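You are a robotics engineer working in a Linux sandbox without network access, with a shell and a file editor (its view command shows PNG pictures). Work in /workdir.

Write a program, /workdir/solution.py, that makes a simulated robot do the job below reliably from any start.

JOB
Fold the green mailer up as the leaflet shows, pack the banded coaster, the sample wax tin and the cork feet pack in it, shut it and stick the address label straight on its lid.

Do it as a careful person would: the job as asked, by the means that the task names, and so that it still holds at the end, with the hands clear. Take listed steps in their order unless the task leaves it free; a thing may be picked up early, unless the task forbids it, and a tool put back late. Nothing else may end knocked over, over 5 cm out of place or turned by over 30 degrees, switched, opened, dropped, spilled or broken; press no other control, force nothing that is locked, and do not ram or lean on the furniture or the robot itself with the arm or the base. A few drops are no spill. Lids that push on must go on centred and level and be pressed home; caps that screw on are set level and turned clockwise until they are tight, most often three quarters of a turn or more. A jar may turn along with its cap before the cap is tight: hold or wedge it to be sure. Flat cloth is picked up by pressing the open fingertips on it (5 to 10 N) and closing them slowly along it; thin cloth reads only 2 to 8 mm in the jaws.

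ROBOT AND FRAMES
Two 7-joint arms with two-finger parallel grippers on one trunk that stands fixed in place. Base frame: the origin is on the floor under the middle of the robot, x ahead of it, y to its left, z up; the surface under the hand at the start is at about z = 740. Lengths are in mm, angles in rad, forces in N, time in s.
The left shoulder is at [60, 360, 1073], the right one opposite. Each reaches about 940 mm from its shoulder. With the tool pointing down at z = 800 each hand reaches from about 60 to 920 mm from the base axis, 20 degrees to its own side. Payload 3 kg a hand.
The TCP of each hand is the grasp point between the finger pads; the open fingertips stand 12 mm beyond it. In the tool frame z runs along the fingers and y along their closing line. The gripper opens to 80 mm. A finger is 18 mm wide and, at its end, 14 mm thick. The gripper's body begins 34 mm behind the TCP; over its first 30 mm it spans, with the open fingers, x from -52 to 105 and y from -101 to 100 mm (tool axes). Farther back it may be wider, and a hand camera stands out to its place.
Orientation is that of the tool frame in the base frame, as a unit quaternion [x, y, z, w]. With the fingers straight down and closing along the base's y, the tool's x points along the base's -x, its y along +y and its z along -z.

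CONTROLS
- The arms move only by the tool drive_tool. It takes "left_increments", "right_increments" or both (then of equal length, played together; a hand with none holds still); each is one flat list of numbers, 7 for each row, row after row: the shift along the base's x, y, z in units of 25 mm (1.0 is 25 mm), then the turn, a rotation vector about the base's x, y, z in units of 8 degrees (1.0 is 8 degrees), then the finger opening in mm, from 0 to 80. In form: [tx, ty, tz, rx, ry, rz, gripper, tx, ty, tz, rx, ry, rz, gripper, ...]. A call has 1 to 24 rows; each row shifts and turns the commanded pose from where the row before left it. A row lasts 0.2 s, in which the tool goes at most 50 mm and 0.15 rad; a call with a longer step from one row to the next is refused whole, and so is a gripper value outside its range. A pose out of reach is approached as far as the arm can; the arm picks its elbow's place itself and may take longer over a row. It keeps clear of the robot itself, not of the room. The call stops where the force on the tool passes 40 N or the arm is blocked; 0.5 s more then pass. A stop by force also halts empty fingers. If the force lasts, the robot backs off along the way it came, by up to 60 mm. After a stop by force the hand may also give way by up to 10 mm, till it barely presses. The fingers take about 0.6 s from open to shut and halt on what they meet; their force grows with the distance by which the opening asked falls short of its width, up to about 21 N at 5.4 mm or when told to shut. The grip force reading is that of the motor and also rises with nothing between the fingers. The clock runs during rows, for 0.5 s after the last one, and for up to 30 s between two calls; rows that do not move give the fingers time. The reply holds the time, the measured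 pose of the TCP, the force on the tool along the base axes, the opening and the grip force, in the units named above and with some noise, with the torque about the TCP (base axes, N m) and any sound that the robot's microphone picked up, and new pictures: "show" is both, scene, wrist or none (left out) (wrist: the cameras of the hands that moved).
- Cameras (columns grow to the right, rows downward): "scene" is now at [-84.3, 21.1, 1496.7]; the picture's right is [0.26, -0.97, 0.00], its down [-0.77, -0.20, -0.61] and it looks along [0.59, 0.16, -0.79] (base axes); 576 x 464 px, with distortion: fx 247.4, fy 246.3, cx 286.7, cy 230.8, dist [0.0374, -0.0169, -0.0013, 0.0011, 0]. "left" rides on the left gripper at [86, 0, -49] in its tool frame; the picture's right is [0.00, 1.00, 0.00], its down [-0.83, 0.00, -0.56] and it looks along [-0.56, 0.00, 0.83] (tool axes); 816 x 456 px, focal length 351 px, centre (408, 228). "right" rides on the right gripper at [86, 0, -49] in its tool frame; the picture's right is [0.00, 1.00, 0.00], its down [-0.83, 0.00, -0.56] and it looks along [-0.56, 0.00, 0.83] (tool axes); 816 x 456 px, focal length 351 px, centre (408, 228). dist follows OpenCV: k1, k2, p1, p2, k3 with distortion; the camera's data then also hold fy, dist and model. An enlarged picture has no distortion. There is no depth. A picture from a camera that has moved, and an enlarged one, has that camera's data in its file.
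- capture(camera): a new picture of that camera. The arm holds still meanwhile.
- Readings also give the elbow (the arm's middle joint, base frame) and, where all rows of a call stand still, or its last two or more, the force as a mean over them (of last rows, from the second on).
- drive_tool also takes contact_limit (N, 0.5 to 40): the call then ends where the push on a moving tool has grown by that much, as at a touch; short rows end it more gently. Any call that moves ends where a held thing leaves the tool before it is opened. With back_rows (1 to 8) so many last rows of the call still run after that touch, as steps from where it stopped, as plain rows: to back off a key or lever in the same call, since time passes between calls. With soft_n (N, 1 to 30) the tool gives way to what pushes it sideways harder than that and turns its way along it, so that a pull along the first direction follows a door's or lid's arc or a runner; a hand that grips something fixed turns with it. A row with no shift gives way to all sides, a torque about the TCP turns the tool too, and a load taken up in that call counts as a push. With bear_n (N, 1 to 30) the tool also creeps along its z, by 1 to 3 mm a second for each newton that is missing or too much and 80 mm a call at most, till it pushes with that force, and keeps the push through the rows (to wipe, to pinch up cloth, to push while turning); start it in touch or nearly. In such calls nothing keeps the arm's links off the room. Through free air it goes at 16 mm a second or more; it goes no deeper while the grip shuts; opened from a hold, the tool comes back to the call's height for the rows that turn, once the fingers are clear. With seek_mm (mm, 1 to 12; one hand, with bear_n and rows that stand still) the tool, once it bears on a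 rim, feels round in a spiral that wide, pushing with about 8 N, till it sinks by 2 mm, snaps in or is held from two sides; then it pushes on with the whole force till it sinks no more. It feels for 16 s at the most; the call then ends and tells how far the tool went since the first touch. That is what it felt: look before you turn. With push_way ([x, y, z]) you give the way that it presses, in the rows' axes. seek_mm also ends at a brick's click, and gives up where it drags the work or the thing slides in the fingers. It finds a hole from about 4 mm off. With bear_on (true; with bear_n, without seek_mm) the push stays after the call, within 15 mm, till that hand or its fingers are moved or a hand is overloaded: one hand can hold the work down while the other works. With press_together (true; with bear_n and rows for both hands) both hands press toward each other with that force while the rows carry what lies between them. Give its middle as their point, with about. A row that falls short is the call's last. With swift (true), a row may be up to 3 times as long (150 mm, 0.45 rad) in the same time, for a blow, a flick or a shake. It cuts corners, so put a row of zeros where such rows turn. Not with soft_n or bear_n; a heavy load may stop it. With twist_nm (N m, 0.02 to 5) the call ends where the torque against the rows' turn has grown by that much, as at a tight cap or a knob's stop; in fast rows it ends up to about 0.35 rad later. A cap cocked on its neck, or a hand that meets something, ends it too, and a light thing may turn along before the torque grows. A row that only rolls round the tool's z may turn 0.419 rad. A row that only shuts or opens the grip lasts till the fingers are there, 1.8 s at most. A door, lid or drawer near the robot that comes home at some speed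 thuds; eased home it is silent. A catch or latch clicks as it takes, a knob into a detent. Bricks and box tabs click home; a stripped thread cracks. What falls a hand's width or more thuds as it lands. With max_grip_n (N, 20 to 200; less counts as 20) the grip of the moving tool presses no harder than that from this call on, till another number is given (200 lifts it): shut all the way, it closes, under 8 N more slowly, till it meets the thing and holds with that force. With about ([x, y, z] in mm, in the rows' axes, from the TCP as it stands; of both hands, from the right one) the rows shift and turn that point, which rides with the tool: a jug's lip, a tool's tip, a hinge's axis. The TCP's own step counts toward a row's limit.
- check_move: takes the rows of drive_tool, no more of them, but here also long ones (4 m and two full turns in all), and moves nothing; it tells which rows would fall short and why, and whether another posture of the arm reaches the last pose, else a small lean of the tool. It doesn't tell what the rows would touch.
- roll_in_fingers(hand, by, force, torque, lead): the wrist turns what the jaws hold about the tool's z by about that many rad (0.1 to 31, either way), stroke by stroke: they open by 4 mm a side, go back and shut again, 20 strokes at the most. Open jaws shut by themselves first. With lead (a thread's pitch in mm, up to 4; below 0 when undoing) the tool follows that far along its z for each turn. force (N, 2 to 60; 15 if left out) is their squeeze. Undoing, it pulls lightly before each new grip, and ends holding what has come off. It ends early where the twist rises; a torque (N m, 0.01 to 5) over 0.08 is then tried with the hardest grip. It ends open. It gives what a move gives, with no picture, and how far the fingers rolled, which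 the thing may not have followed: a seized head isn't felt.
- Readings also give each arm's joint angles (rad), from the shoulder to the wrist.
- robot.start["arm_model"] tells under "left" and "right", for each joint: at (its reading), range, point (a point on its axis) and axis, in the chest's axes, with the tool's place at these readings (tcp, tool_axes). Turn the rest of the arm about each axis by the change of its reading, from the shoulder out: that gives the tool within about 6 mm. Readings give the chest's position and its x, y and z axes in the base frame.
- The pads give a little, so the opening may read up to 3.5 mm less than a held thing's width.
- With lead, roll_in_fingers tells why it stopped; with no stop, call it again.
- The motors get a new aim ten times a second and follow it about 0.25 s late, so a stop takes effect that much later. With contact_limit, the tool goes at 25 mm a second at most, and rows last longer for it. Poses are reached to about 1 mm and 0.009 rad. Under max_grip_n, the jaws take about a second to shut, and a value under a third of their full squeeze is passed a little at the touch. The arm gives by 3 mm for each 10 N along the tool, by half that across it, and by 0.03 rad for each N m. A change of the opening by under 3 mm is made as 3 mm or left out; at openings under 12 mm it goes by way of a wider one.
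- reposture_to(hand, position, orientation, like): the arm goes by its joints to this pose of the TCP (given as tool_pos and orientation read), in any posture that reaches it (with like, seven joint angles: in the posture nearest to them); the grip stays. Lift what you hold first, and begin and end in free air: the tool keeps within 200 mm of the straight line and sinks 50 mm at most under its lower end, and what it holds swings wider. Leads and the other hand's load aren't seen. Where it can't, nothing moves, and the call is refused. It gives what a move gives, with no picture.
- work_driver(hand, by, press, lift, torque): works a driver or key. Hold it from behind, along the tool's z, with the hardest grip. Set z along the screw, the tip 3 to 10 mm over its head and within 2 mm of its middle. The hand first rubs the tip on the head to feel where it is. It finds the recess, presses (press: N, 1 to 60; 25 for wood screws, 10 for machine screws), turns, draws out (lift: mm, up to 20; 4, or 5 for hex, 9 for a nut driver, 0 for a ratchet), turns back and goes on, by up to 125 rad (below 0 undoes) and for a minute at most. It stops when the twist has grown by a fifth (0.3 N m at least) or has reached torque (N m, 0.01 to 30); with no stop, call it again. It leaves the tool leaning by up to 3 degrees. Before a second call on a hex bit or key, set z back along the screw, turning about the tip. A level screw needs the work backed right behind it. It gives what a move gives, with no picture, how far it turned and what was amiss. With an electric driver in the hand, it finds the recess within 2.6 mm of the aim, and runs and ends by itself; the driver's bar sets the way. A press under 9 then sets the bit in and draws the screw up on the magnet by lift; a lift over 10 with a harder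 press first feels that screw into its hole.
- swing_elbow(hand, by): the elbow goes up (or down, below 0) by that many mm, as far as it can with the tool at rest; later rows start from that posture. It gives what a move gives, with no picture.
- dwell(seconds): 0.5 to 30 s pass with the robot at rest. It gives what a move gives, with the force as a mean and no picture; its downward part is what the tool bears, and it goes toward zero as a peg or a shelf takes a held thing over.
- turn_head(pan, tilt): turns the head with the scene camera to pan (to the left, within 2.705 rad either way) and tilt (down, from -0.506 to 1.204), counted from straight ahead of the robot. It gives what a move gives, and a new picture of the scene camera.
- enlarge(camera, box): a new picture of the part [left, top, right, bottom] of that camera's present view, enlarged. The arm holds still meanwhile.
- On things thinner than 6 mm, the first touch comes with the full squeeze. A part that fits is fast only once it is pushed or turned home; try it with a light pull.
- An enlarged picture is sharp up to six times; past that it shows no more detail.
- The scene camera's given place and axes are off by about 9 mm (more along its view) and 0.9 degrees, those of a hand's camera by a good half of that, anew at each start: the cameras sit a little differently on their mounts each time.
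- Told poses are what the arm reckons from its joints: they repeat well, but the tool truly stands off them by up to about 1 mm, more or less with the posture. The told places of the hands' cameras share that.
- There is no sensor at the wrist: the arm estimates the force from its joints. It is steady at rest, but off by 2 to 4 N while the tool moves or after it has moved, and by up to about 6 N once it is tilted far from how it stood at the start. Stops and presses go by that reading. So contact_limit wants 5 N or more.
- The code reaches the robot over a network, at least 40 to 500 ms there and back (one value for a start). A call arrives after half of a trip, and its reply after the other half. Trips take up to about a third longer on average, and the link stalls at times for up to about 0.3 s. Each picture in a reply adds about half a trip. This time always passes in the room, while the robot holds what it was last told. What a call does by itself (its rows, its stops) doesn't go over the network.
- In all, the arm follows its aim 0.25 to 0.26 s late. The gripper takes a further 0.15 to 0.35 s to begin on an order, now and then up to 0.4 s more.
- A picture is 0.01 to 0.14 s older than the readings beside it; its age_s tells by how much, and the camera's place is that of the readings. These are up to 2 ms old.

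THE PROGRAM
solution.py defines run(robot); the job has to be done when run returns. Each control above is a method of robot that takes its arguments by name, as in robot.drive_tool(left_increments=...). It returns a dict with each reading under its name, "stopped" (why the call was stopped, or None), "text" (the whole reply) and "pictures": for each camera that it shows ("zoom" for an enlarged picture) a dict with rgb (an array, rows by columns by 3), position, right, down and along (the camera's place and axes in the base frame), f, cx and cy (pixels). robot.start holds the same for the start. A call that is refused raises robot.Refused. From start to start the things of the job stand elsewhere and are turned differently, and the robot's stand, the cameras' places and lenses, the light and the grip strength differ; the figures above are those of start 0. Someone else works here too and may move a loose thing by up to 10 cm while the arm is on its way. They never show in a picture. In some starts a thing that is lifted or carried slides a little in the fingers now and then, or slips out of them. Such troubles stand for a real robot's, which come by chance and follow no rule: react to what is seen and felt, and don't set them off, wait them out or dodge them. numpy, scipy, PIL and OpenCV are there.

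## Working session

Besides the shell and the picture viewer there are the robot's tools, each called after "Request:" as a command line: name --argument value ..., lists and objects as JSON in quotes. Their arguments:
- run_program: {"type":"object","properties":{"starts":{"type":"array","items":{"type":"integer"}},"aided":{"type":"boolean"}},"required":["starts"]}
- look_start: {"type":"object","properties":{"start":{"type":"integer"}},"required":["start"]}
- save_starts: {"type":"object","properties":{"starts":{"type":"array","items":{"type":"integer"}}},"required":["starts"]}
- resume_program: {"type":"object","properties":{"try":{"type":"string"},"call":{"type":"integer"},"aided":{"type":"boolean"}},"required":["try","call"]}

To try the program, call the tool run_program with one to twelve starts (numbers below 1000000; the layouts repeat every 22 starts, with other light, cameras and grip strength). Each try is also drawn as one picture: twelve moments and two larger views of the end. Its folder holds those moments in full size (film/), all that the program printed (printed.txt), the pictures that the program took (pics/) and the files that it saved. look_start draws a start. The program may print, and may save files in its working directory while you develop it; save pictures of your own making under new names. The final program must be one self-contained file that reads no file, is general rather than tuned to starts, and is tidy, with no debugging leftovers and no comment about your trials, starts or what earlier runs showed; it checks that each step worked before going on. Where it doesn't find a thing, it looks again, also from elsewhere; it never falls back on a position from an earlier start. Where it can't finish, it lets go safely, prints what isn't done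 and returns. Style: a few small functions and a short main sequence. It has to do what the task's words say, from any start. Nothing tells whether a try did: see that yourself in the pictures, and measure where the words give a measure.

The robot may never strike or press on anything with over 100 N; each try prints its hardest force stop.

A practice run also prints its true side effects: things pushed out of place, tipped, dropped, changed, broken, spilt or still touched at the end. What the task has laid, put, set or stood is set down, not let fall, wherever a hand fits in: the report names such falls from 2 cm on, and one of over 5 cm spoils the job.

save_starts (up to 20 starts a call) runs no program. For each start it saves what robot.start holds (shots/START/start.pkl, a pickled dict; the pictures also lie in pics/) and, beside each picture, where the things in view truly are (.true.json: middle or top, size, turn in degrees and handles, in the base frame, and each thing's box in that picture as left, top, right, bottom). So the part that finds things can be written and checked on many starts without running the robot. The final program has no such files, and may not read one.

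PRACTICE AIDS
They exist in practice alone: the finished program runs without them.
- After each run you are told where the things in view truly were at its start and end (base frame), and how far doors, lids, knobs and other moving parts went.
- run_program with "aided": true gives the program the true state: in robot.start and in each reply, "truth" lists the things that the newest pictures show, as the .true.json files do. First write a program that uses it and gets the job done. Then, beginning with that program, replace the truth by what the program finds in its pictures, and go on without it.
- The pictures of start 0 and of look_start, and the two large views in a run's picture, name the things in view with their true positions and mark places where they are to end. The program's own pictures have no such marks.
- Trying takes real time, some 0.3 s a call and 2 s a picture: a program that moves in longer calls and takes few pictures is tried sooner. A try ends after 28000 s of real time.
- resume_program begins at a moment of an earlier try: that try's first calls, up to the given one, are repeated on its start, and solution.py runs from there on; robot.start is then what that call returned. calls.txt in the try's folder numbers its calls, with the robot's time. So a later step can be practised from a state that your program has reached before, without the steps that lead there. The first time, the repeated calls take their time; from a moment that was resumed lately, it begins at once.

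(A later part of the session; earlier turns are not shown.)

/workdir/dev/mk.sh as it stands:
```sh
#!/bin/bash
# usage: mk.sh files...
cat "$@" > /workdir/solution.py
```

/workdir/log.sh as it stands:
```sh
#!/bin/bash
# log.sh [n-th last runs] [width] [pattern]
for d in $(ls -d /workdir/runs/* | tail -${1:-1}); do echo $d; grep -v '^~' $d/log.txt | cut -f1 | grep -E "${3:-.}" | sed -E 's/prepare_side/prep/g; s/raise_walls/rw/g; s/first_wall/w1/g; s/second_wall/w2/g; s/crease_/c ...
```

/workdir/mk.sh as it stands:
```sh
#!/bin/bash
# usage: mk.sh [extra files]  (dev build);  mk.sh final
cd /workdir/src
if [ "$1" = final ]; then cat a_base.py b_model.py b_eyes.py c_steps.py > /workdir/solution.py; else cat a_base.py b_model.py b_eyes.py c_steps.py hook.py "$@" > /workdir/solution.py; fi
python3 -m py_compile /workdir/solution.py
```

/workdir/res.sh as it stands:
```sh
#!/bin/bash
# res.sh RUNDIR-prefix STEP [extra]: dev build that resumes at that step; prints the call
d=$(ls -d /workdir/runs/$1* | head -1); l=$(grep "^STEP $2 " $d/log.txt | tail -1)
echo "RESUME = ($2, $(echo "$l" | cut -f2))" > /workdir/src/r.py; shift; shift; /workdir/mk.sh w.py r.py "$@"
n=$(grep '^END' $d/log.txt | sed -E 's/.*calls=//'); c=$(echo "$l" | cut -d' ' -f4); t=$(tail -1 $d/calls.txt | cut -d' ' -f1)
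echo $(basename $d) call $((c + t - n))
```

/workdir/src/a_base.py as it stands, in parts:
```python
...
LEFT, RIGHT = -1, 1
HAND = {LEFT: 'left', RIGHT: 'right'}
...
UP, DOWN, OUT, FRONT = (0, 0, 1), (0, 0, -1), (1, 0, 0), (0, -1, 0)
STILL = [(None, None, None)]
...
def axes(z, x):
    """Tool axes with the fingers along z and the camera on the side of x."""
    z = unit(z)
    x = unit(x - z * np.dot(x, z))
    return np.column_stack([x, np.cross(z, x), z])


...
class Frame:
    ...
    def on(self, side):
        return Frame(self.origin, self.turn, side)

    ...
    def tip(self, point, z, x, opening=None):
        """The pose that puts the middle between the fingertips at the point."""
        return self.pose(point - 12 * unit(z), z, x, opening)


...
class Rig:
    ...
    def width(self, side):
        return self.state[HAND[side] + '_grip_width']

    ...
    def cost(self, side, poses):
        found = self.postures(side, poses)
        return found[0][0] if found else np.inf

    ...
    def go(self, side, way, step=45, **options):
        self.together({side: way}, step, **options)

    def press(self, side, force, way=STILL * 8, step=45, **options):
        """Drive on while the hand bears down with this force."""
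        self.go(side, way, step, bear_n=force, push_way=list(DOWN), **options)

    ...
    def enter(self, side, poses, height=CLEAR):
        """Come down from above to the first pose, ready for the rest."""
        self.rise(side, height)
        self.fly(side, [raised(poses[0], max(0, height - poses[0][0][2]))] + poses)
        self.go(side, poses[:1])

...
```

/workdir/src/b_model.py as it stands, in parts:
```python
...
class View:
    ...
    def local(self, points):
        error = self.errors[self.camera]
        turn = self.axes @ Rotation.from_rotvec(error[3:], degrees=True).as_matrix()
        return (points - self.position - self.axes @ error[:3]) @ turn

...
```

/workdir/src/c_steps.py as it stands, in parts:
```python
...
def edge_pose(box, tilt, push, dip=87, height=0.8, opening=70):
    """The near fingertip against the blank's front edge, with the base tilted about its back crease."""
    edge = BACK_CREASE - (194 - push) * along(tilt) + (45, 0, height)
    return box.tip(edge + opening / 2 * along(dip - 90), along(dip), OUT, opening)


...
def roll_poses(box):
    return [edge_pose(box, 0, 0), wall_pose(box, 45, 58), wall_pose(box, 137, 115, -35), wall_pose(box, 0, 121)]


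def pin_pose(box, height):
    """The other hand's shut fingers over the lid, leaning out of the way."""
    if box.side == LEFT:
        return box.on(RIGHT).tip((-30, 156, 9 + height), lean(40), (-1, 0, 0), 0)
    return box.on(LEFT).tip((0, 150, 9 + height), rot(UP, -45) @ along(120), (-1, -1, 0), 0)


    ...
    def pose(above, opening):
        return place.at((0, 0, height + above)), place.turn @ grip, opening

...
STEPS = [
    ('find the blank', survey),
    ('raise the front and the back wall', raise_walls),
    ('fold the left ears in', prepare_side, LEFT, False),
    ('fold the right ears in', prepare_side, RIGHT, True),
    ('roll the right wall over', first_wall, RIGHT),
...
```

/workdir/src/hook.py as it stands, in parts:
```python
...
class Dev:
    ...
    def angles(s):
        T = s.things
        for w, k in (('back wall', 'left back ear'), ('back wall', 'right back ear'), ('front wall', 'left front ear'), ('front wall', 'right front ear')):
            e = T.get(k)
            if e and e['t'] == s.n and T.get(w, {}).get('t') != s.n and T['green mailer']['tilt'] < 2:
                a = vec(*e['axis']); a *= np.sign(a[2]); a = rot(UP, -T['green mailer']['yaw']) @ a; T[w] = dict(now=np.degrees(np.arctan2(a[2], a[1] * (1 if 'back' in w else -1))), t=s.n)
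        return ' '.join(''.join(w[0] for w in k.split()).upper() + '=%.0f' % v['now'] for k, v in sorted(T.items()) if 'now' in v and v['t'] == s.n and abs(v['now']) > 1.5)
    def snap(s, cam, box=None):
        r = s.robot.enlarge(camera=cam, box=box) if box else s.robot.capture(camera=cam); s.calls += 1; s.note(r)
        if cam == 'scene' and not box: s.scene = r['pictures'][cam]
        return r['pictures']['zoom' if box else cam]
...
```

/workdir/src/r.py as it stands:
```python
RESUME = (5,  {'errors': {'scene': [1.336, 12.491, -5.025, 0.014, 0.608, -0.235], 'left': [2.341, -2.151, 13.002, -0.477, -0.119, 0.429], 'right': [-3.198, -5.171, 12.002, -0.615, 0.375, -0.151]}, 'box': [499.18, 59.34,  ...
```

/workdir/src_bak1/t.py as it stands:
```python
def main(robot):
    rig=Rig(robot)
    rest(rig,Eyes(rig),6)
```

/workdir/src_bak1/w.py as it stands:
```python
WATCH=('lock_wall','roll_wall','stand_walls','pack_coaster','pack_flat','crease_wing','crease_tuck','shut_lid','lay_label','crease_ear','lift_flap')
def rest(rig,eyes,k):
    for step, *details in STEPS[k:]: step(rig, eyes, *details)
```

```bash
cd /workdir/src; cat hook.py w.py t.py; ls ../runs | tail -8; cat ../dev/look.py
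```

```text
import sys, pickle, os
from PIL import Image
np.set_printoptions(precision=1, suppress=True, linewidth=200)
class Dev:
    """stands between the program and the robot: logs, keeps truth and pictures"""
    def __init__(s, robot):
        s.robot = robot; s.Refused = robot.Refused; s.mock = getattr(robot, 'mock', 0) is True; s.calls = 0; s.n = 0; s.things = {}; s.views = []; s.zs = 0; s.pics = []; s.box = None
        s.log = open('log.txt', 'w', buffering=1); sys.stdout = s.log
        s.start = robot.start
        if 'time' not in s.start: s.start = dict(robot.dwell(seconds=0.5)); s.calls = 1
        s.start = dict(s.start, arm_model=robot.start.get('arm_model') or ARM_MODEL); s.r = s.start; s.note(s.start)
    def note(s, r):
        s.n += 1
        if 'time' in r: s.r = r
        for x in r.get('truth') or []: s.things[x['name'].replace('green mailer ', '')] = dict(x, t=s.n)
    def where(s):
        f = sys._getframe(2); out = []
        while f and f.f_code.co_name not in ('run', '_run', 'main'):
            if 'self' not in f.f_locals and 's' not in f.f_locals and f.f_code.co_name not in ('attempt', '<lambda>', 'work', 'g', 'resumed'): out.append((f.f_code.co_name, f.f_lineno - f.f_code.co_firstlineno))
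            f = f.f_back
        return out
    def __getattr__(s, name):
        def call(**kw):
            w = s.where(); tag = '/'.join(n for n, _ in w[::-1][:2]) + (':%d' % w[::-1][:2][-1][1] if w else '')
            if s.mock: s.robot.tag = tag
            try: r = getattr(s.robot, name)(**kw)
            except s.Refused as e: print('REFUSED', tag, name, str(e)[:120], np.round(kw.get('like', 0), 2).tolist()); raise
            s.calls += 1; s.note(r)
            if name == 'turn_head': s.scene = r['pictures']['scene']
            if name in ('capture', 'enlarge'): s.pics.append((kw['camera'], list(r['pictures'].values())[0]))
            if name in ('drive_tool', 'reposture_to'):
                extra = [l[:170] for l in r['text'].split('\n') if l and not l.startswith(('time', 'left_', 'right_', 'chest', 'head', 'left joints', 'right joints', 'stops so', 'truth'))]
                if extra: print('#%d NOTE' % s.calls, tag, extra)
                if not s.mock:
                    k = s.calls; watch = name == 'drive_tool' and (r['stopped'] or any(n in WATCH for n, _ in w))
                    if watch: s.snap('scene')
                    print('%s%d' % ('#' if watch else '~', k), tag, s.line(watch), '\t', r['left_joint angles'], r['right_joint angles'])
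                    if watch and EYES and EYES.box and (r['stopped'] or any(n in ZOOM or '%s:%d' % (n, l) in ZOOM for n, l in w)): s.zoom(tag)
            return r
        return call
    def line(s, truth=True):
        r = s.r; M = s.box.turn if s.box else np.eye(3); out = ''
        if truth:
            t = s.things.get('green mailer', {})
            out = '| ' + s.angles() + ' | %s %s %s%s' % ([int(x) for x in t.get('centre', [])], t.get('yaw'), t.get('tilt'), '' if t.get('t') == s.n else '?')
        return out + ''.join(' %s %s %s' % (h[0].upper(), (M.T @ r[h + '_contact_force']).round().astype(int), r[h + '_grip_width']) for h in HAND.values())
    def angles(s):
        T = s.things
        for w, k in (('back wall', 'left back ear'), ('back wall', 'right back ear'), ('front wall', 'left front ear'), ('front wall', 'right front ear')):
            e = T.get(k)
            if e and e['t'] == s.n and T.get(w, {}).get('t') != s.n and T['green mailer']['tilt'] < 2:
                a = vec(*e['axis']); a *= np.sign(a[2]); a = rot(UP, -T['green mailer']['yaw']) @ a; T[w] = dict(now=np.degrees(np.arctan2(a[2], a[1] * (1 if 'back' in w else -1))), t=s.n)
        return ' '.join(''.join(w[0] for w in k.split()).upper() + '=%.0f' % v['now'] for k, v in sorted(T.items()) if 'now' in v and v['t'] == s.n and abs(v['now']) > 1.5)
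    def snap(s, cam, box=None):
        r = s.robot.enlarge(camera=cam, box=box) if box else s.robot.capture(camera=cam); s.calls += 1; s.note(r)
        if cam == 'scene' and not box: s.scene = r['pictures'][cam]
        return r['pictures']['zoom' if box else cam]
    def window(s, half):
        p = s.scene; d = EYES.box.origin + (30, 0, 50) - p['position']; z = d @ p['along']
        x, y = p['cx'] + p['f'] * (d @ p['right']) / z, p['cy'] + p['f'] * (d @ p['down']) / z
        return [int(x - half * 1.24), int(y - half), int(x + half * 1.24), int(y + half)]
    def zoom(s, name):
        im = s.snap('scene', s.window(75))['rgb'].copy(); s.zs += 1; cv2.putText(im, name, (5, 22), 0, 0.6, (255, 255, 0), 2); Image.fromarray(im).save('z%02d.png' % s.zs)
    def true_box(s, prior):
        T = {k: v for k, v in s.things.items() if s.mock or v['t'] > s.fresh}; A = []; B = []; t = T.get('green mailer'); yaw = t['yaw'] if t else None
        if t and t['tilt'] < 3: A.append((0, 0)); B.append(t['centre'][:2])
        for k, a in {'left outer wall': (-103.2, 0), 'right outer wall': (103.2, 0), 'front wall': (0, -63.8), 'back wall': (0, 63.8)}.items():
            if 'pivot' in T.get(k, {}): A.append(a); B.append(T[k]['pivot'][:2])
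        if len(A) < 2 and yaw is None or not A: return None
        A = np.array(A, float); B = np.array(B, float); a = A - A.mean(0); b = B - B.mean(0)
        if len(A) > 1:
            y = np.degrees(np.arctan2((a[:, 0] * b[:, 1] - a[:, 1] * b[:, 0]).sum(), (a * b).sum())); yaw = y if yaw is None else np.clip(y, yaw - 0.5, yaw + 0.5)
        s.box = Frame.flat(*(B.mean(0) - rot(UP, yaw)[:2, :2] @ A.mean(0)), yaw)
        return s.box
EYES = None; TRIES = 3; RESUME = None
NAME = {k: (('', 'right ', 'left ')[k[1]] + dict(front='front wall', back='back wall', lid='lid', tuck='tuck flap', front_ear='front ear', back_ear='back ear', outer='outer wall', top='wall top', inner='inner wall', wing='lid wing')[k[0]]) for k in CREASES}
def state_of(e): return dict(errors={k: v.round(3).tolist() for k, v in e.errors.items()}, box=e.box and [*map(float, e.box.origin[:2].round(2)), round(float(e.box.yaw), 2)], angles={k: round(float(v), 1) for k, v in e.angles.items()}, places={k: [*map(float, p.origin[:2].round(1)), round(float(p.yaw), 1)] for k, p in e.places.items()})
def spy(name):
    f = getattr(Eyes, name)
    def g(e, *a, **kw):
        D = DEV; D.pics = []; D.fresh = n0 = D.n; k = D.calls; before = state_of(e); w = D.where(); tag = '/'.join(n for n, _ in w[::-1][:2]); res = None; text = ''
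        try: res = f(e, *a, **kw); return res
        finally:
            T = {a: b for a, b in D.things.items() if b['t'] > n0}
            if name == 'locate':
                t = D.true_box(None); D.box = e.box; text = 'at %s ' % state_of(e)['box']
                if t: text += 'err %s ' % np.r_[t.local(e.box.origin)[:2], e.box.yaw - t.yaw]
                text += 'mis %.0f ' % View(D.pics[0][1], 'scene', e.errors).misfit(mailer_faces(e.box, e.seen))
                for c in CREASES:
                    tr = T.get(NAME[c], {}).get('now')
                    if (abs(e.seen[c]) > 3 or abs(tr or 0) > 3) and not (abs(e.seen[c] - 90) < 4 and abs((tr or 90) - 90) < 3 and c[0] not in ('wing', 'lid', 'tuck', 'front', 'back')): text += ''.join(w[0] for w in NAME[c].split()).upper() + ('=%.0f' % e.seen[c] if tr is None else '%.0f' % tr + ('(%.0f)' % e.seen[c] if abs(tr - e.seen[c]) > 3 else '')) + ' '
            elif res is not None and name != 'confirm':
                t = T.get(dict(coaster='coaster stand', tin='sample wax tin', cork='cork feet pack', label='address label')[a[0]]); text = '%s %s %.0f' % (a[0], res.origin[:2], res.yaw)
                if t: text += ' err %s %.1f' % (res.origin[:2] - t['centre'][:2], (res.yaw - t['yaw'] + 45) % 90 - 45)
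            print('@%d' % k, tag, name, text)
            D.views.append(dict(call=k, fn=name, args=[x if not isinstance(x, Frame) else [*x.origin[:2], x.yaw] for x in a], kw=kw, before=before, where=w, things=T, r={a: b for a, b in D.r.items() if a not in ('pictures', 'truth', 'text')},
                pics=[(c, dict(p, rgb=cv2.imencode('.png', p['rgb'])[1])) for c, p in D.pics]))
            pickle.dump(D.views, open('views.pkl', 'wb'))
    setattr(Eyes, name, g)
for _n in ('locate', 'find', 'refine', 'confirm'): spy(_n)
_attempt = attempt
def attempt(rig, eyes, step, details):
    global EYES
    EYES = eyes; k = [i for i, x in enumerate(STEPS) if x[1] is step and list(x[2:]) == list(details)][0]; count = [0]
    print('STEP %d call %d t=%.0f' % (k, DEV.calls, DEV.r['time']), step.__name__, '\t', state_of(eyes))
    def work(*a):
        count[0] += 1
        try: return step(*a)
        except Snag as e:
            if eyes.box: DEV.snap('scene'); print('SNAG', DEV.calls, e, DEV.line()); DEV.zoom('snag')
            if count[0] >= TRIES: raise Quit()
            raise
    return _attempt(rig, eyes, step if step is survey else work, details)
class Quit(Exception): pass
def resumed(robot):
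    global EYES
    k, S = RESUME; rig = Rig(robot); EYES = e = Eyes(rig)
    e.errors.update({a: vec(*b) for a, b in S['errors'].items()}); e.box = Frame.flat(*S['box']); e.angles = S['angles']; e.places = {a: Frame.flat(*b) for a, b in S['places'].items()}
    for _, step, *details in STEPS[k:]:
        if not attempt(rig, e, step, details): return
_run = run
def run(robot):
    global DEV
    DEV = Dev(robot)
    try: (main if 'main' in globals() else resumed if RESUME else _run)(DEV)
    except Quit: pass
    print('END t=%.0f calls=%d' % (DEV.r['time'], DEV.calls))
WATCH = ZOOM = ()
ARM_MODEL={'left': {'at': [0.02251, -0.51714, -0.01833, 2.57995, -0.01012, 1.07896, 0.01187], 'range': [[-2.86234, 2.86234], [-1.72788, 1.72788], [-2.86234, 2.86234], [0.10472, 3.03687], [-2.86234, 2.86234], [-0.57596, 3.12414], [-3.64774, 2.07694]], 'point': [[60.0, 360.0, 0.0], [60.0, 360.0, 0.0], [-96.2, 363.5, 274.7], [-24.5, 363.4, 315.5], [352.9, 359.9, 206.8], [352.9, 359.9, 206.8], [440.9, 358.9, 99.7]], 'axis': [[0.0, 0.0, -1.0], [0.0225, 0.9997, 0.0], [0.4942, -0.0111, -0.8693], [0.0066, 0.9999, -0.009], [-0.8813, 0.0101, 0.4724], [0.0113, 0.9999, -0.0001], [0.0001, 0.0001, 1.0]], 'slides': [False, False, False, False, False, False, False], 'tcp': [440.9, 358.9, -0.3], 'tool_axes': [[-1.0, -0.0005, 0.0001], [-0.0005, 1.0, -0.0001], [-0.0001, -0.0001, -1.0]]}, 'right': {'at': [0.40823, 0.44733, 0.08133, 1.41564, -0.03665, 1.28002, 0.49236], 'range': [[-2.86234, 2.86234], [-1.72788, 1.72788], [-2.86234, 2.86234], [0.10472, 3.03687], [-2.86234, 2.86234], [-0.57596, 3.12414], [-3.64774, 2.07694]], 'point': [[60.0, -360.0, 0.0], [60.0, -360.0, 0.0], [185.4, -305.7, 284.9], [250.8, -270.1, 249.3], [597.3, -87.8, 218.3], [597.3, -87.8, 218.3], [674.9, -46.2, 111.3]], 'axis': [[0.0, 0.0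, 1.0], [-0.3971, 0.9178, 0.0], [0.397, 0.1717, 0.9016], [-0.4629, 0.8857, 0.0351], [0.8444, 0.4527, -0.2866], [-0.4725, 0.8813, 0.0], [0.0, 0.0, -1.0]], 'slides': [False, False, False, False, False, False, False], 'tcp': [674.9, -46.2, 11.3], 'tool_axes': [[-1.0, 0.0002, 0.0], [0.0002, 1.0, 0.0], [0.0, 0.0, -1.0]]}}
TRIES = 1
WATCH = ()
def main(robot):
    rig = Rig(robot); D = DEV; ims=[]; box = Frame.flat(494,57,-90)
    rig.enter(LEFT, [box.on(LEFT).pose((25,-50,105), lean(25), OUT, 80)])
    def look(t):
        p = D.snap('left'); v = View(p,'left',{'left':np.zeros(6)}); c = v.project(rig.pose(RIGHT)[0]); print(t, D.line(), rig.pose(RIGHT)[0], c)
        p = D.snap('left', [int(x) for x in np.clip((c[0]-80,c[1]-60,c[0]+80,c[1]+60),0,(816,456,816,456))]); ims.append(cv2.resize((255*(p['rgb']/255)**0.6).astype(np.uint8), (640,480)))
    look('start'); rig.opening[RIGHT]=0
    for w in (12, 36):
        rig.go(RIGHT, [fingers(w)] + STILL); look(w)
    for h in (25,):
        rig.go(RIGHT, [raised(rig.aim[RIGHT] + (36,), h)], 20); look('up')
    Image.fromarray(np.vstack([np.hstack(ims[i:i+2]) for i in (0,2)])).save('a.png')
113_start2
114_start2
115_start2
116_start2
117_start2
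118_start2
119_start0
119_start6
"""look.py RUN call,call,... [cols width]: pictures of logged looks"""
from vdata import *
import sys
V=views(sys.argv[1]+'*'); cs=[int(c) for c in sys.argv[2].split(',')]; ims=[];tx=[]
for x in V:
    if x['call'] in cs:
        for c,p in x['pics']: ims.append(dec(p)['rgb']); tx.append('%d %s'%(x['call'],c))
sheet(ims,int(sys.argv[3]) if len(sys.argv)>3 else 3,int(sys.argv[4]) if len(sys.argv)>4 else 600,texts=tx)
```

```bash
cd /workdir/runs; for d in 119_start0 119_start6; do echo $d; grep -E 'seize|SNAG|STEP' $d/log.txt | cut -f1 | cut -c1-200; done; ls -d *start2 | tail -12; grep -E 'seize' 110_start2/log.txt | cut -f1 | cut -c1-200
```

```text
119_start0
STEP 0 call 7 t=16 survey 
STEP 1 call 33 t=58 raise_walls 
~41 raise_walls/seize_front:3  L [1 0 0] 69.9 R [0 1 0] 0.0 
#42 NOTE raise_walls/seize_front:4 ['right hand out of reach, approached as far as the arm can: row 2 (row 2: the arm is stretched; short by 0.0 mm and 0.0 rad)']
~42 raise_walls/seize_front:4  L [1 0 0] 69.9 R [ 1 -3 16] 0.0 
~43 raise_walls/seize_front:5  L [0 1 6] 69.6 R [ 0 -3 16] 0.0 
~44 raise_walls/seize_front:6  L [-1 -5  6] 71.0 R [ 0 -2 15] 0.0 
~45 raise_walls/seize_front:8  L [ 0 -2 -1] 69.9 R [ 1 -8 25] 0.0 
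#46 NOTE raise_walls/seize_front:12 ['stopped in row 3 (left hand): the force on the tool passed its limit at 40 N (the readings are from after the stop); the commanded pose is now the measured one']
#46 raise_walls/seize_front:12 |  | [470, 181, 742] -64.0 0 L [ 0 -1  1] 69.9 R [0 2 2] 0.0 
SNAG 49 a move was stopped: stopped in row 3 (left hand): the force on the tool passed its limit at 40 N (the readings are from after the stop); the commanded pose is now the measured one |  | [470, 1
119_start6
STEP 0 call 4 t=14 survey 
STEP 1 call 30 t=50 raise_walls 
~38 raise_walls/seize_front:3  L [-2  1  0] 0.0 R [-1  0  2] 69.9 
~39 raise_walls/seize_front:4  L [-4 -9 27] 0.0 R [-1  0  2] 69.9 
~40 raise_walls/seize_front:5  L [-4 -9 26] 0.0 R [-1  1  4] 69.7 
~41 raise_walls/seize_front:6  L [-5 -9 26] 0.0 R [ 2 -4  5] 70.4 
~42 raise_walls/seize_front:6  L [-4 -9 26] 0.0 R [ 2 -6  6] 70.8 
~43 raise_walls/seize_front:8  L [-4 -6 27] 0.0 R [ 0 -5 -1] 70.6 
~44 raise_walls/seize_front:8  L [-3 -3 27] 0.0 R [ 1 -9 -1] 71.5 
~45 raise_walls/seize_front:8  L [-3 -3 26] 0.0 R [ 2 -5 -1] 71.3 
~46 raise_walls/seize_front:8  L [-2 -2 26] 0.0 R [ 0 -6  0] 71.5 
~47 raise_walls/seize_front:8  L [-2 -2 26] 0.0 R [  2 -10   2] 71.8 
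~48 raise_walls/seize_front:8  L [-3 -1 26] 0.0 R [ 2  0 -2] 69.9 
~49 raise_walls/seize_front:12  L [-3 -1 26] 0.0 R [0 0 0] 69.9 
~50 raise_walls/seize_front:14  L [-2 -1 26] 0.0 R [0 0 0] 69.9 
~51 raise_walls/seize_front:15  L [-3 -1 26] 0.0 R [0 0 1] 69.9 
~52 raise_walls/seize_front:16  L [-3 -1 26] 0.0 R [ 1 -1  0] 70.2 
~53 raise_walls/seize_front:16  L [-3 -1 26] 0.0 R [ 1 -4  1] 70.6 
~54 raise_walls/seize_front:18  L [-3 -1 26] 0.0 R [ 0  0 -1] 69.9 
~55 raise_walls/seize_front:19  L [-3 -2 27] 0.0 R [-1  0  0] 40.0 
~56 raise_walls/seize_front:20  L [-3 -2 26] 0.0 R [-1  1  0] 0.0 
SNAG 57 the right hand has missed the card |  | [412, 76, 742] -110.0 1 L [-3 -2 26] 0.0 R [-1  1  0] 0.0
005_start2
066_start2
110_start2
111_start2
112_start2
113_start2
114_start2
115_start2
116_start2
117_start2
118_start2
~39 raise_walls/seize_front:3  L [1 0 0] 0.0 R [ 0  2 -1] 70.0 
~40 raise_walls/seize_front:4  L [-2 -9 27] 0.0 R [ 0  2 -1] 70.0 
~41 raise_walls/seize_front:5  L [-2 -9 28] 0.0 R [2 1 6] 70.0 
~42 raise_walls/seize_front:6  L [-2 -9 27] 0.0 R [ 3 -6  7] 70.7 
~43 raise_walls/seize_front:6  L [-2 -9 27] 0.0 R [ 2 -5  5] 70.7 
~44 raise_walls/seize_front:6  L [-2 -8 27] 0.0 R [ 0 -7  6] 70.7 
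~45 raise_walls/seize_front:6  L [-2 -9 27] 0.0 R [ 1 -5  5] 70.7 
~46 raise_walls/seize_front:6  L [-2 -8 27] 0.0 R [ 3 -8  8] 71.1 
~47 raise_walls/seize_front:8  L [ 0 -4 24] 0.0 R [ 1 -6 -1] 70.7 
~48 raise_walls/seize_front:8  L [ 1 -3 26] 0.0 R [ 1 -7 -1] 71.1 
~49 raise_walls/seize_front:8  L [ 1 -2 26] 0.0 R [ 1 -8  0] 71.1 
~50 raise_walls/seize_front:8  L [ 1 -1 25] 0.0 R [  1 -12   0] 71.4 
~51 raise_walls/seize_front:8  L [ 1 -1 27] 0.0 R [  4 -12   1] 71.4 
~52 raise_walls/seize_front:8  L [ 1 -1 27] 0.0 R [  2 -11   2] 71.1 
~53 raise_walls/seize_front:12  L [ 1 -1 27] 0.0 R [ 0  2 -1] 70.0 
~54 raise_walls/seize_front:14  L [ 1 -1 28] 0.0 R [0 0 0] 70.0 
~55 raise_walls/seize_front:15  L [ 1 -1 27] 0.0 R [0 0 0] 70.0 
~56 raise_walls/seize_front:16  L [ 1 -1 28] 0.0 R [ 0 -1  0] 70.0 
~57 raise_walls/seize_front:16  L [ 1 -1 27] 0.0 R [ 1 -2 -1] 70.0 
~58 raise_walls/seize_front:16  L [ 1 -1 27] 0.0 R [ 2 -4 -1] 70.4 
~59 raise_walls/seize_front:16  L [ 1 -1 27] 0.0 R [ 3 -6  0] 70.7 
~60 raise_walls/seize_front:18  L [ 1  0 27] 0.0 R [ 1 -6  2] 70.4 
~61 raise_walls/seize_front:19  L [ 1  0 27] 0.0 R [ 2  2 -2] 40.5 
~62 raise_walls/seize_front:20  L [ 1 -1 28] 0.0 R [0 1 0] 2.7 
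```

View /workdir/start0/pics/000_scene.png

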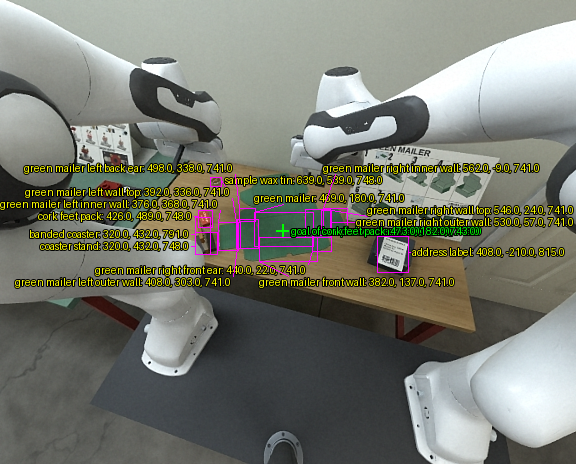

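```bash
cd /workdir/runs; ls 119_start6 119_start6/film; tail -5 119_start6/calls.txt | cut -c1-300; grep SNAG 119_start6/log.txt | cut -c1-400; grep -l 'seize' */log.txt | wc -l; for f in $(grep -l 'seize_front:8' */log.txt); do echo $f $(grep -E 'seize_front:(6|8|16|18|20) ' $f | cut -f1 | sed -E 's/.*front:([0-9]+) .* R \[(.*)\] ([0-9.]+) *$/\1:\3/' | tr '\n' ' '); done | cut -c1-250
```

```text
119_start6:
calls.txt
film
film.png
log.txt
pics
printed.txt
solution.py
views.pkl
z01.png

119_start6/film:
00_0s.png
01_13s.png
02_14s.png
03_25s.png
04_37s.png
05_42s.png
06_56s.png
07_62s.png
08_74s.png
09_85s.png
10_91s.png
11_93s.png
54 89.6 s drive_tool
55 91.4 s drive_tool
56 92.6 s drive_tool
57 92.7 s capture
58 92.8 s enlarge
SNAG 57 the right hand has missed the card |  | [412, 76, 742] -110.0 1 L [-3 -2 26] 0.0 R [-1  1  0] 0.0
6
099_start1/log.txt 6:70.0 8:70.2 8:70.4 8:70.6 8:70.8 16:70.0 18:70.0
102_start1/log.txt 6:70.0 8:70.3 8:70.5 8:70.7 8:70.8 16:70.0 18:70.0 18:70.0 18:70.3 18:70.6 20:70.4
102_start9/log.txt 6:69.9 8:69.7 8:69.9 8:70.2 8:70.5 8:70.5 8:71.0 16:69.9 18:69.9 18:70.5 18:71.0 20:70.2
110_start2/log.txt 6:70.7 6:70.7 6:70.7 6:70.7 6:71.1 8:70.7 8:71.1 8:71.1 8:71.4 8:71.4 8:71.1 16:70.0 16:70.0 16:70.4 16:70.7 18:70.4 20:2.7
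119_start0/log.txt 6:0.0 8:0.0
119_start6/log.txt 6:70.4 6:70.8 8:70.6 8:71.5 8:71.3 8:71.5 8:71.8 8:69.9 16:70.2 16:70.6 18:69.9 20:0.0
```

```bash
cd /workdir; cat > src/t.py <<'EOF'
WATCH = ('seize_front',)
del STEPS[2:]
EOF
./res.sh 119_start6 1 t.py
```

```text
119_start6 call 30
```

Request:
resume_program --try "119_start6" --call 30 --aided true

```text
start 6: the program ran to its end; ended at 91 s after 46 calls; force stops 0; side effects: pk box lid is still touched; picture: runs/120_start6/film.png
truly, at the start (base frame, mm): green mailer middle [411.0, 77.0, 741.0], turned -110.0 degrees; banded coaster middle [441.0, 392.0, 791.0], turned 0.0 degrees; green mailer inside top [414.0, 76.0, 743.0], turned -110.0 degrees; sample wax tin middle [311.0, 281.0, 748.0], turned 62.0 degrees; cork feet pack middle [730.0, 258.0, 748.0], turned -16.0 degrees; address label middle [445.0, -346.0, 815.0], turned -95.0 degrees; coaster stand middle [441.0, 392.0, 748.0], turned -77.0 degrees; green mailer left inner wall middle [483.0, 275.0, 741.0], turned to 0.0 degrees (shut 90.0, open 0.0); green mailer right outer wall middle [363.0, -51.0, 741.0], turned to 0.0 degrees (shut 90.0, open 0.0); green mailer right back ear middle [457.0, -77.0, 741.0], turned to 0.0 degrees (shut 90.0, open 0.0); green mailer left wall top middle [470.0, 240.0, 741.0], turned to 0.0 degrees (shut 90.0, open 0.0); green mailer right wall top middle [351.0, -86.0, 741.0], turned to 0.0 degrees (shut 90.0, open 0.0); green mailer right inner wall middle [338.0, -120.0, 741.0], turned to 0.0 degrees (shut 90.0, open 0.0); green mailer back wall middle [502.0, 44.0, 741.0], turned to -0.0 degrees (shut 90.0, open 0.0); green mailer right front ear middle [276.0, -11.0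, 741.0], turned to -0.0 degrees (shut 90.0, open 0.0); green mailer left outer wall middle [458.0, 206.0, 741.0], turned to 0.0 degrees (shut 90.0, open 0.0)
truly, at the end (base frame, mm): green mailer middle [411.0, 76.0, 742.0], turned -110.0 degrees; banded coaster middle [441.0, 392.0, 791.0], turned 0.0 degrees; green mailer inside top [415.0, 75.0, 743.0], turned -110.0 degrees; sample wax tin middle [311.0, 281.0, 748.0], turned 62.0 degrees; cork feet pack middle [730.0, 258.0, 748.0], turned -16.0 degrees; address label middle [445.0, -346.0, 815.0], turned -95.0 degrees; green mailer lid middle [593.0, 10.0, 741.0], turned to 0.1 degrees (shut 90.0, open 0.0); green mailer back wall middle [503.0, 43.0, 741.0], turned to -0.0 degrees (shut 90.0, open 0.0); green mailer left lid wing middle [634.0, 120.0, 742.0], turned to 0.2 degrees (shut 90.0, open 0.0); green mailer right lid wing middle [554.0, -100.0, 742.0], turned to 0.2 degrees (shut 90.0, open 0.0); green mailer tuck flap middle [680.0, -22.0, 741.0], turned to 0.0 degrees (shut 90.0, open 0.0); green mailer left back ear middle [546.0, 164.0, 742.0], turned to 0.1 degrees (shut 90.0, open 0.0); green mailer right back ear middle [458.0, -77.0, 742.0], turned to 0.1 degrees (shut 90.0, open 0.0); green mailer front wall middle [320.0, 110.0, 742.0], turned to 0.0 degrees (shut 90.0, open 0.0); green mailer right front ear middle [277.0, -11.0, 742.0], turned to -0.0 degrees (shut 90.0, open 0.0); green mailer right outer wall middle [364.0, -52.0, 742.0], turned to -0.0 degrees (shut 90.0, open 0.0)
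truly, parts that move: green mailer left inner wall turns from 90 (shut) to 0 (open) degrees: 0 at the start, 0 to 0 on the way, 0 at the end; green mailer right outer wall turns from 90 (shut) to 0 (open) degrees: 0 at the start, 0 to 0 on the way, -0 at the end; green mailer right back ear turns from 90 (shut) to 0 (open) degrees: 0 at the start, 0 to 0.1 on the way, 0.1 at the end; green mailer left wall top turns from 90 (shut) to 0 (open) degrees: 0 at the start, 0 to 0 on the way, 0 at the end; green mailer right wall top turns from 90 (shut) to 0 (open) degrees: 0 at the start, 0 to 0 on the way, -0 at the end; green mailer right inner wall turns from 90 (shut) to 0 (open) degrees: 0 at the start, 0 to 0 on the way, 0 at the end; green mailer back wall turns from 90 (shut) to 0 (open) degrees: -0 at the start, -0 to -0 on the way, -0 at the end; green mailer right front ear turns from 90 (shut) to 0 (open) degrees: -0 at the start, -0 to -0 on the way, -0 at the end
```

```bash
cd /workdir; ./log.sh 1 220 'seize|SNAG|STEP|@'
```

```text
/workdir/runs/120_start6
STEP 1 call 1 t=51 rw 
@5 rw locate at [410.4, 76.34, -110.16] err [ 0.7  0.  -0.1] mis 0 
#9 rw/seize_front:3 |  | [411, 77, 741] -110.0 0 L [-2  1  0] 0.0 R [1 0 0] 69.9 
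#11 rw/seize_front:4 |  | [411, 77, 742] -110.0 0 L [-5 -9 27] 0.0 R [ 1  1 -1] 69.9 
#13 rw/seize_front:5 |  | [411, 77, 742] -110.0 0 L [-5 -9 27] 0.0 R [3 0 5] 69.9 
#15 rw/seize_front:6 |  | [411, 77, 742] -110.0 0 L [-5 -9 27] 0.0 R [ 2 -6  7] 71.1 
#17 rw/seize_front:8 |  | [411, 77, 742] -110.0 0 L [-5 -7 27] 0.0 R [ 1 -2 -2] 70.6 
#19 rw/seize_front:8 |  | [411, 77, 742] -110.0 0 L [-5 -7 26] 0.0 R [ 1  0 -2] 69.9 
#21 rw/seize_front:12 |  | [411, 77, 742] -110.0 0 L [-5 -6 26] 0.0 R [0 6 5] 69.0 
#23 rw/seize_front:14 |  | [411, 77, 742] -110.0 0 L [-4 -6 26] 0.0 R [-1  1 -2] 69.9 
#25 rw/seize_front:15 |  | [411, 77, 742] -110.0 0 L [-5 -7 27] 0.0 R [3 0 4] 69.7 
#27 rw/seize_front:16 |  | [411, 77, 742] -110.0 0 L [-5 -6 26] 0.0 R [ 5 -2  2] 70.2 
#29 rw/seize_front:16 |  | [411, 77, 742] -110.0 0 L [-5 -7 26] 0.0 R [ 5 -2  3] 70.2 
#31 rw/seize_front:16 |  | [411, 77, 742] -110.0 0 L [-5 -6 26] 0.0 R [ 4 -2  3] 70.2 
#33 rw/seize_front:16 |  | [411, 77, 742] -110.0 0 L [-5 -6 26] 0.0 R [ 3 -3  3] 70.4 
#35 rw/seize_front:16 |  | [411, 76, 742] -110.0 0 L [-5 -6 26] 0.0 R [ 4 -3  3] 70.4 
#37 rw/seize_front:16 |  | [411, 76, 742] -110.0 0 L [-5 -6 26] 0.0 R [ 3 -4  2] 70.6 
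#39 rw/seize_front:18 |  | [411, 76, 742] -110.0 0 L [-5 -7 27] 0.0 R [ 2  0 -2] 69.9 
#41 rw/seize_front:19 |  | [411, 76, 742] -110.0 0 L [-6 -7 27] 0.0 R [ 0  2 -1] 40.0 
#43 rw/seize_front:20 |  | [411, 76, 742] -110.0 0 L [-5 -6 26] 0.0 R [ 1  2 -2] 0.0 
SNAG 45 the right hand has missed the card |  | [411, 76, 742] -110.0 0 L [-5 -6 26] 0.0 R [ 1  2 -2] 0.0
```

```bash
cd /workdir; cat > src/t.py <<'EOF'
def raise_walls(rig, eyes):
    D = DEV
    box = eyes.box.on(RIGHT if rig.cost(RIGHT, roll_poses(eyes.box)) < 8 else LEFT); side = box.side
    rig.enter(-box.side, [pin_pose(box, 11), pin_pose(box, 0)])
    rig.enter(box.side, [edge_pose(box, 0, -6, height=20)] + roll_poses(box))
    rig.go(-side, [pin_pose(box, 0)], 4)
    rig.press(-side, 27, STILL * 3, bear_on=True)
    def st():
        p, t = rig.pose(side); tip = box.local(p + 12 * t[:, 2] - 35 * np.sign(t[:, 1] @ box.axes[:, 1]) * t[:, 1])
        f = box.turn.T @ rig.state[HAND[side] + '_contact_force']
        return '[v%.1f z%.1f w%.1f f%.0f,%.0f]' % (tip[1] + 130.2, tip[2], rig.width(side), f[1], f[2])
    for dip, goal in ((87, 71.2), (90, 71.2), (93, 71.2), (84, 71.2), (87, 72), (90, 72), (93, 72), (84, 72)):
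        rig.aim[side] = rig.pose(side)
        rig.go(side, [edge_pose(box, 0, -6, dip, 0.8)], 4)
        rig.press(side, 6, STILL * 3); out = st()
        for push in np.arange(0, 12, 1.2):
            rig.go(side, [edge_pose(box, 0, push, dip, 0.8)], 3, bear_n=6, push_way=list(DOWN)); out += st()
            if rig.width(side) > goal: break
        out += ' LIFT '
        for tilt in (0.7, 1.5, 3, 5):
            rig.go(side, [edge_pose(box, tilt, push + 0.5, dip, 0.8)], 8); out += st()
        D.snap('scene'); T = D.things
        print('TRIAL', dip, goal, out, 'tilt', T['green mailer']['tilt'], D.angles(), T['green mailer']['centre'])
        rig.go(side, [edge_pose(box, 5, -10, dip)], 8)
        rig.go(side, [edge_pose(box, 3, -10, dip)], 8)
STEPS[1:] = [('x', raise_walls)]
EOF
./res.sh 119_start6 1 t.py
```

```text
119_start6 call 30
```

Request:
resume_program --try "119_start6" --call 30 --aided true

```text
start 6: the program ran to its end; ended at 188 s after 150 calls; force stops 0; side effects: pk box lid is still touched; picture: runs/121_start6/film.png
truly, at the start (base frame, mm): green mailer middle [411.0, 77.0, 741.0], turned -110.0 degrees; banded coaster middle [441.0, 392.0, 791.0], turned 0.0 degrees; green mailer inside top [414.0, 76.0, 743.0], turned -110.0 degrees; sample wax tin middle [311.0, 281.0, 748.0], turned 62.0 degrees; cork feet pack middle [730.0, 258.0, 748.0], turned -16.0 degrees; address label middle [445.0, -346.0, 815.0], turned -95.0 degrees; coaster stand middle [441.0, 392.0, 748.0], turned -77.0 degrees; green mailer left inner wall middle [483.0, 275.0, 741.0], turned to 0.0 degrees (shut 90.0, open 0.0); green mailer right outer wall middle [363.0, -51.0, 741.0], turned to 0.0 degrees (shut 90.0, open 0.0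); green mailer right back ear middle [457.0, -77.0, 741.0], turned to 0.0 degrees (shut 90.0, open 0.0); green mailer left wall top middle [470.0, 240.0, 741.0], turned to 0.0 degrees (shut 90.0, open 0.0); green mailer right wall top middle [351.0, -86.0, 741.0], turned to 0.0 degrees (shut 90.0, open 0.0); green mailer right inner wall middle [338.0, -120.0, 741.0], turned to 0.0 degrees (shut 90.0, open 0.0); green mailer back wall middle [502.0, 44.0, 741.0], turned to -0.0 degrees (shut 90.0, open 0.0); green mailer right front ear middle [276.0, -11.0, 741.0], turned to -0.0 degrees (shut 90.0, open 0.0); green mailer left outer wall middle [458.0, 206.0, 741.0], turned to 0.0 degrees (shut 90.0, open 0.0)
truly, at the end (base frame, mm): green mailer middle [414.0, 74.0, 742.0], turned -109.0 degrees; banded coaster middle [441.0, 392.0, 791.0], turned 0.0 degrees; green mailer inside top [418.0, 72.0, 743.0], turned -109.0 degrees; sample wax tin middle [311.0, 281.0, 748.0], turned 62.0 degrees; cork feet pack middle [730.0, 258.0, 748.0], turned -16.0 degrees; address label middle [445.0, -346.0, 815.0], turned -95.0 degrees; green mailer lid middle [597.0, 9.0, 741.0], turned to 0.1 degrees (shut 90.0, open 0.0); green mailer front wall middle [323.0, 106.0, 742.0], turned to 0.1 degrees (shut 90.0, open 0.0); green mailer back wall middle [506.0, 41.0, 742.0], turned to -0.1 degrees (shut 90.0, open 0.0); green mailer right front ear middle [281.0, -16.0, 742.0], turned to 0.0 degrees (shut 90.0, open 0.0); green mailer left lid wing middle [636.0, 119.0, 742.0], turned to 0.3 degrees (shut 90.0, open 0.0); green mailer right lid wing middle [559.0, -102.0, 742.0], turned to 0.3 degrees (shut 90.0, open 0.0); green mailer tuck flap middle [684.0, -21.0, 741.0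], turned to 0.0 degrees (shut 90.0, open 0.0); green mailer left back ear middle [548.0, 163.0, 742.0], turned to 0.2 degrees (shut 90.0, open 0.0); green mailer right back ear middle [462.0, -80.0, 742.0], turned to 0.1 degrees (shut 90.0, open 0.0); green mailer right outer wall middle [369.0, -55.0, 742.0], turned to -0.0 degrees (shut 90.0, open 0.0)
truly, parts that move: green mailer left inner wall turns from 90 (shut) to 0 (open) degrees: 0 at the start, 0 to 0 on the way, 0 at the end; green mailer right outer wall turns from 90 (shut) to 0 (open) degrees: 0 at the start, 0 to 0 on the way, -0 at the end; green mailer right back ear turns from 90 (shut) to 0 (open) degrees: 0 at the start, 0 to 0.1 on the way, 0.1 at the end; green mailer left wall top turns from 90 (shut) to 0 (open) degrees: 0 at the start, 0 to 0 on the way, 0 at the end; green mailer right wall top turns from 90 (shut) to 0 (open) degrees: 0 at the start, 0 to 0 on the way, 0 at the end; green mailer right inner wall turns from 90 (shut) to 0 (open) degrees: 0 at the start, 0 to 0 on the way, 0 at the end; green mailer back wall turns from 90 (shut) to 0 (open) degrees: -0 at the start, -0.3 to 2.3 on the way, -0.1 at the end; green mailer right front ear turns from 90 (shut) to 0 (open) degrees: -0 at the start, -0 to -0 on the way, 0 at the end
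```

```bash
cd /workdir; ./log.sh 1 600 'TRIAL|SNAG|NOTE'
```

```text
/workdir/runs/121_start6
TRIAL 87 71.2 [v-5.5 z1.0 w69.7 f1,5][v-2.1 z1.0 w70.6 f-4,5][v-1.7 z0.9 w71.1 f-6,7][v-0.4 z0.9 w70.8 f-5,5][v-0.1 z0.9 w71.1 f-7,6][v0.7 z1.0 w71.1 f-7,7][v1.0 z1.1 w71.3 f-9,5] LIFT [v3.1 z1.2 w71.5 f-9,0][v3.0 z3.1 w71.3 f-7,-1][v3.1 z7.4 w71.3 f-6,-1][v3.5 z15.0 w71.3 f-7,-2] tilt 4 BW=2 L=2 [413.0, 76.0, 747.0]
TRIAL 90 71.2 [v-5.5 z2.9 w70.2 f1,5][v-1.7 z3.2 w69.2 f-4,5][v-0.4 z3.0 w69.2 f-4,7][v0.8 z3.2 w69.2 f-4,6][v2.3 z3.4 w69.5 f-3,6][v3.2 z3.3 w69.2 f-4,6][v4.7 z3.5 w69.5 f-4,6][v5.5 z3.3 w69.2 f-4,7][v7.0 z3.3 w69.2 f-4,6][v8.1 z3.2 w69.5 f-3,6][v9.1 z3.3 w69.5 f-3,6] LIFT [v12.4 z4.1 w69.9 f-0,1][v12.2 z6.3 w69.9 f0,-1][v12.1 z11.1 w69.9 f0,-1][v12.9 z17.7 w69.9 f-1,-2] tilt 0  [413.0, 76.0, 742.0]
TRIAL 93 71.2 [v-6.5 z7.0 w69.7 f-2,7][v-1.8 z7.4 w69.2 f-4,5][v-1.1 z7.3 w69.0 f-5,6][v-0.3 z7.3 w69.0 f-5,6][v1.3 z7.3 w69.0 f-5,7][v1.8 z7.2 w69.0 f-4,7][v3.4 z7.2 w69.0 f-5,6][v4.9 z7.5 w69.0 f-6,6][v6.8 z7.2 w69.5 f-3,6][v7.8 z7.5 w69.2 f-4,5][v7.9 z7.4 w69.0 f-5,6] LIFT [v11.2 z8.2 w69.9 f-0,1][v11.4 z7.0 w70.2 f1,2][v11.8 z11.5 w69.9 f-0,-1][v12.5 z17.8 w69.9 f1,-1] tilt 0  [413.0, 76.0, 742.0]
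TRIAL 84 71.2 [v-5.9 z1.7 w69.7 f2,6][v-3.5 z1.7 w70.6 f-5,5][v-2.2 z1.4 w70.8 f-5,4][v-0.6 z1.6 w70.8 f-5,4][v-0.4 z1.5 w70.8 f-6,6][v-0.3 z1.5 w71.3 f-8,7] LIFT [v2.8 z1.6 w70.8 f-5,-0][v3.9 z7.0 w71.3 f-7,-0][v4.2 z12.2 w71.3 f-9,-0][v4.7 z18.1 w71.5 f-10,-2] tilt 4 BW=2 L=2 [414.0, 75.0, 748.0]
TRIAL 87 72 [v-5.8 z0.8 w69.9 f-1,6][v-2.9 z1.1 w70.6 f-5,4][v-1.8 z0.9 w70.8 f-6,4][v-1.5 z0.9 w71.1 f-7,6][v-0.5 z1.0 w71.3 f-8,6][v0.1 z0.8 w71.3 f-8,6][v1.5 z1.0 w71.3 f-8,6][v3.6 z0.9 w71.1 f-7,6][v3.8 z0.9 w71.5 f-9,6][v4.0 z0.8 w71.5 f-11,5][v4.2 z0.9 w72.0 f-12,5] LIFT [v4.7 z0.8 w72.2 f-14,-0][v5.3 z2.0 w72.0 f-12,-1][v5.5 z7.9 w72.2 f-12,-3][v5.9 z13.4 w72.0 f-11,-1] tilt 3 BW=2 [414.0, 74.0, 747.0]
TRIAL 90 72 [v-7.0 z2.4 w69.7 f-0,5][v-2.7 z2.6 w69.2 f-5,6][v-1.0 z2.6 w69.5 f-3,7][v-0.1 z2.9 w69.2 f-4,7][v1.2 z2.6 w69.2 f-4,8][v2.8 z2.7 w69.5 f-3,6][v3.4 z2.8 w69.5 f-3,5][v4.0 z2.8 w69.5 f-5,7][v4.3 z2.8 w70.2 f-5,5][v4.3 z2.8 w69.9 f-8,7][v4.7 z3.0 w70.6 f-9,4] LIFT [v10.1 z3.3 w69.9 f-1,1][v10.2 z5.2 w69.9 f-1,-0][v10.9 z10.3 w69.9 f0,-1][v10.7 z16.5 w69.9 f-1,-2] tilt 0  [414.0, 74.0, 742.0]
TRIAL 93 72 [v-7.8 z6.6 w69.2 f-4,5][v-3.4 z6.6 w68.8 f-7,6][v-1.3 z6.6 w69.0 f-6,4][v-1.1 z6.5 w68.8 f-7,6][v-0.6 z6.6 w68.5 f-8,7][v1.9 z6.6 w68.8 f-7,5][v2.2 z6.6 w68.8 f-7,6][v3.6 z6.6 w68.8 f-7,6][v4.8 z6.3 w68.8 f-7,7][v6.8 z6.5 w68.8 f-7,6][v7.3 z6.4 w68.8 f-8,6] LIFT [v10.0 z7.1 w69.7 f-4,2][v11.4 z7.4 w69.5 f-4,3][v12.6 z10.5 w69.9 f-1,-0][v13.3 z17.1 w69.9 f1,-2] tilt 0  [414.0, 74.0, 742.0]
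TRIAL 84 72 [v-6.9 z1.5 w69.7 f2,6][v-3.8 z1.7 w70.8 f-5,4][v-3.3 z1.6 w70.8 f-6,6][v-2.8 z1.5 w71.1 f-7,6][v-1.3 z1.4 w71.3 f-8,7][v-0.0 z1.6 w71.1 f-8,7][v2.0 z1.5 w71.1 f-8,7][v3.6 z1.5 w70.6 f-6,5][v5.1 z1.6 w70.8 f-7,3][v5.3 z1.6 w71.3 f-8,6][v5.4 z1.7 w71.3 f-9,6] LIFT [v5.6 z1.9 w71.8 f-11,1][v6.1 z3.5 w72.0 f-12,-1][v6.1 z8.7 w72.0 f-11,-1][v6.2 z14.6 w71.8 f-9,-2] tilt 3 BW=2 [414.0, 74.0, 747.0]
```

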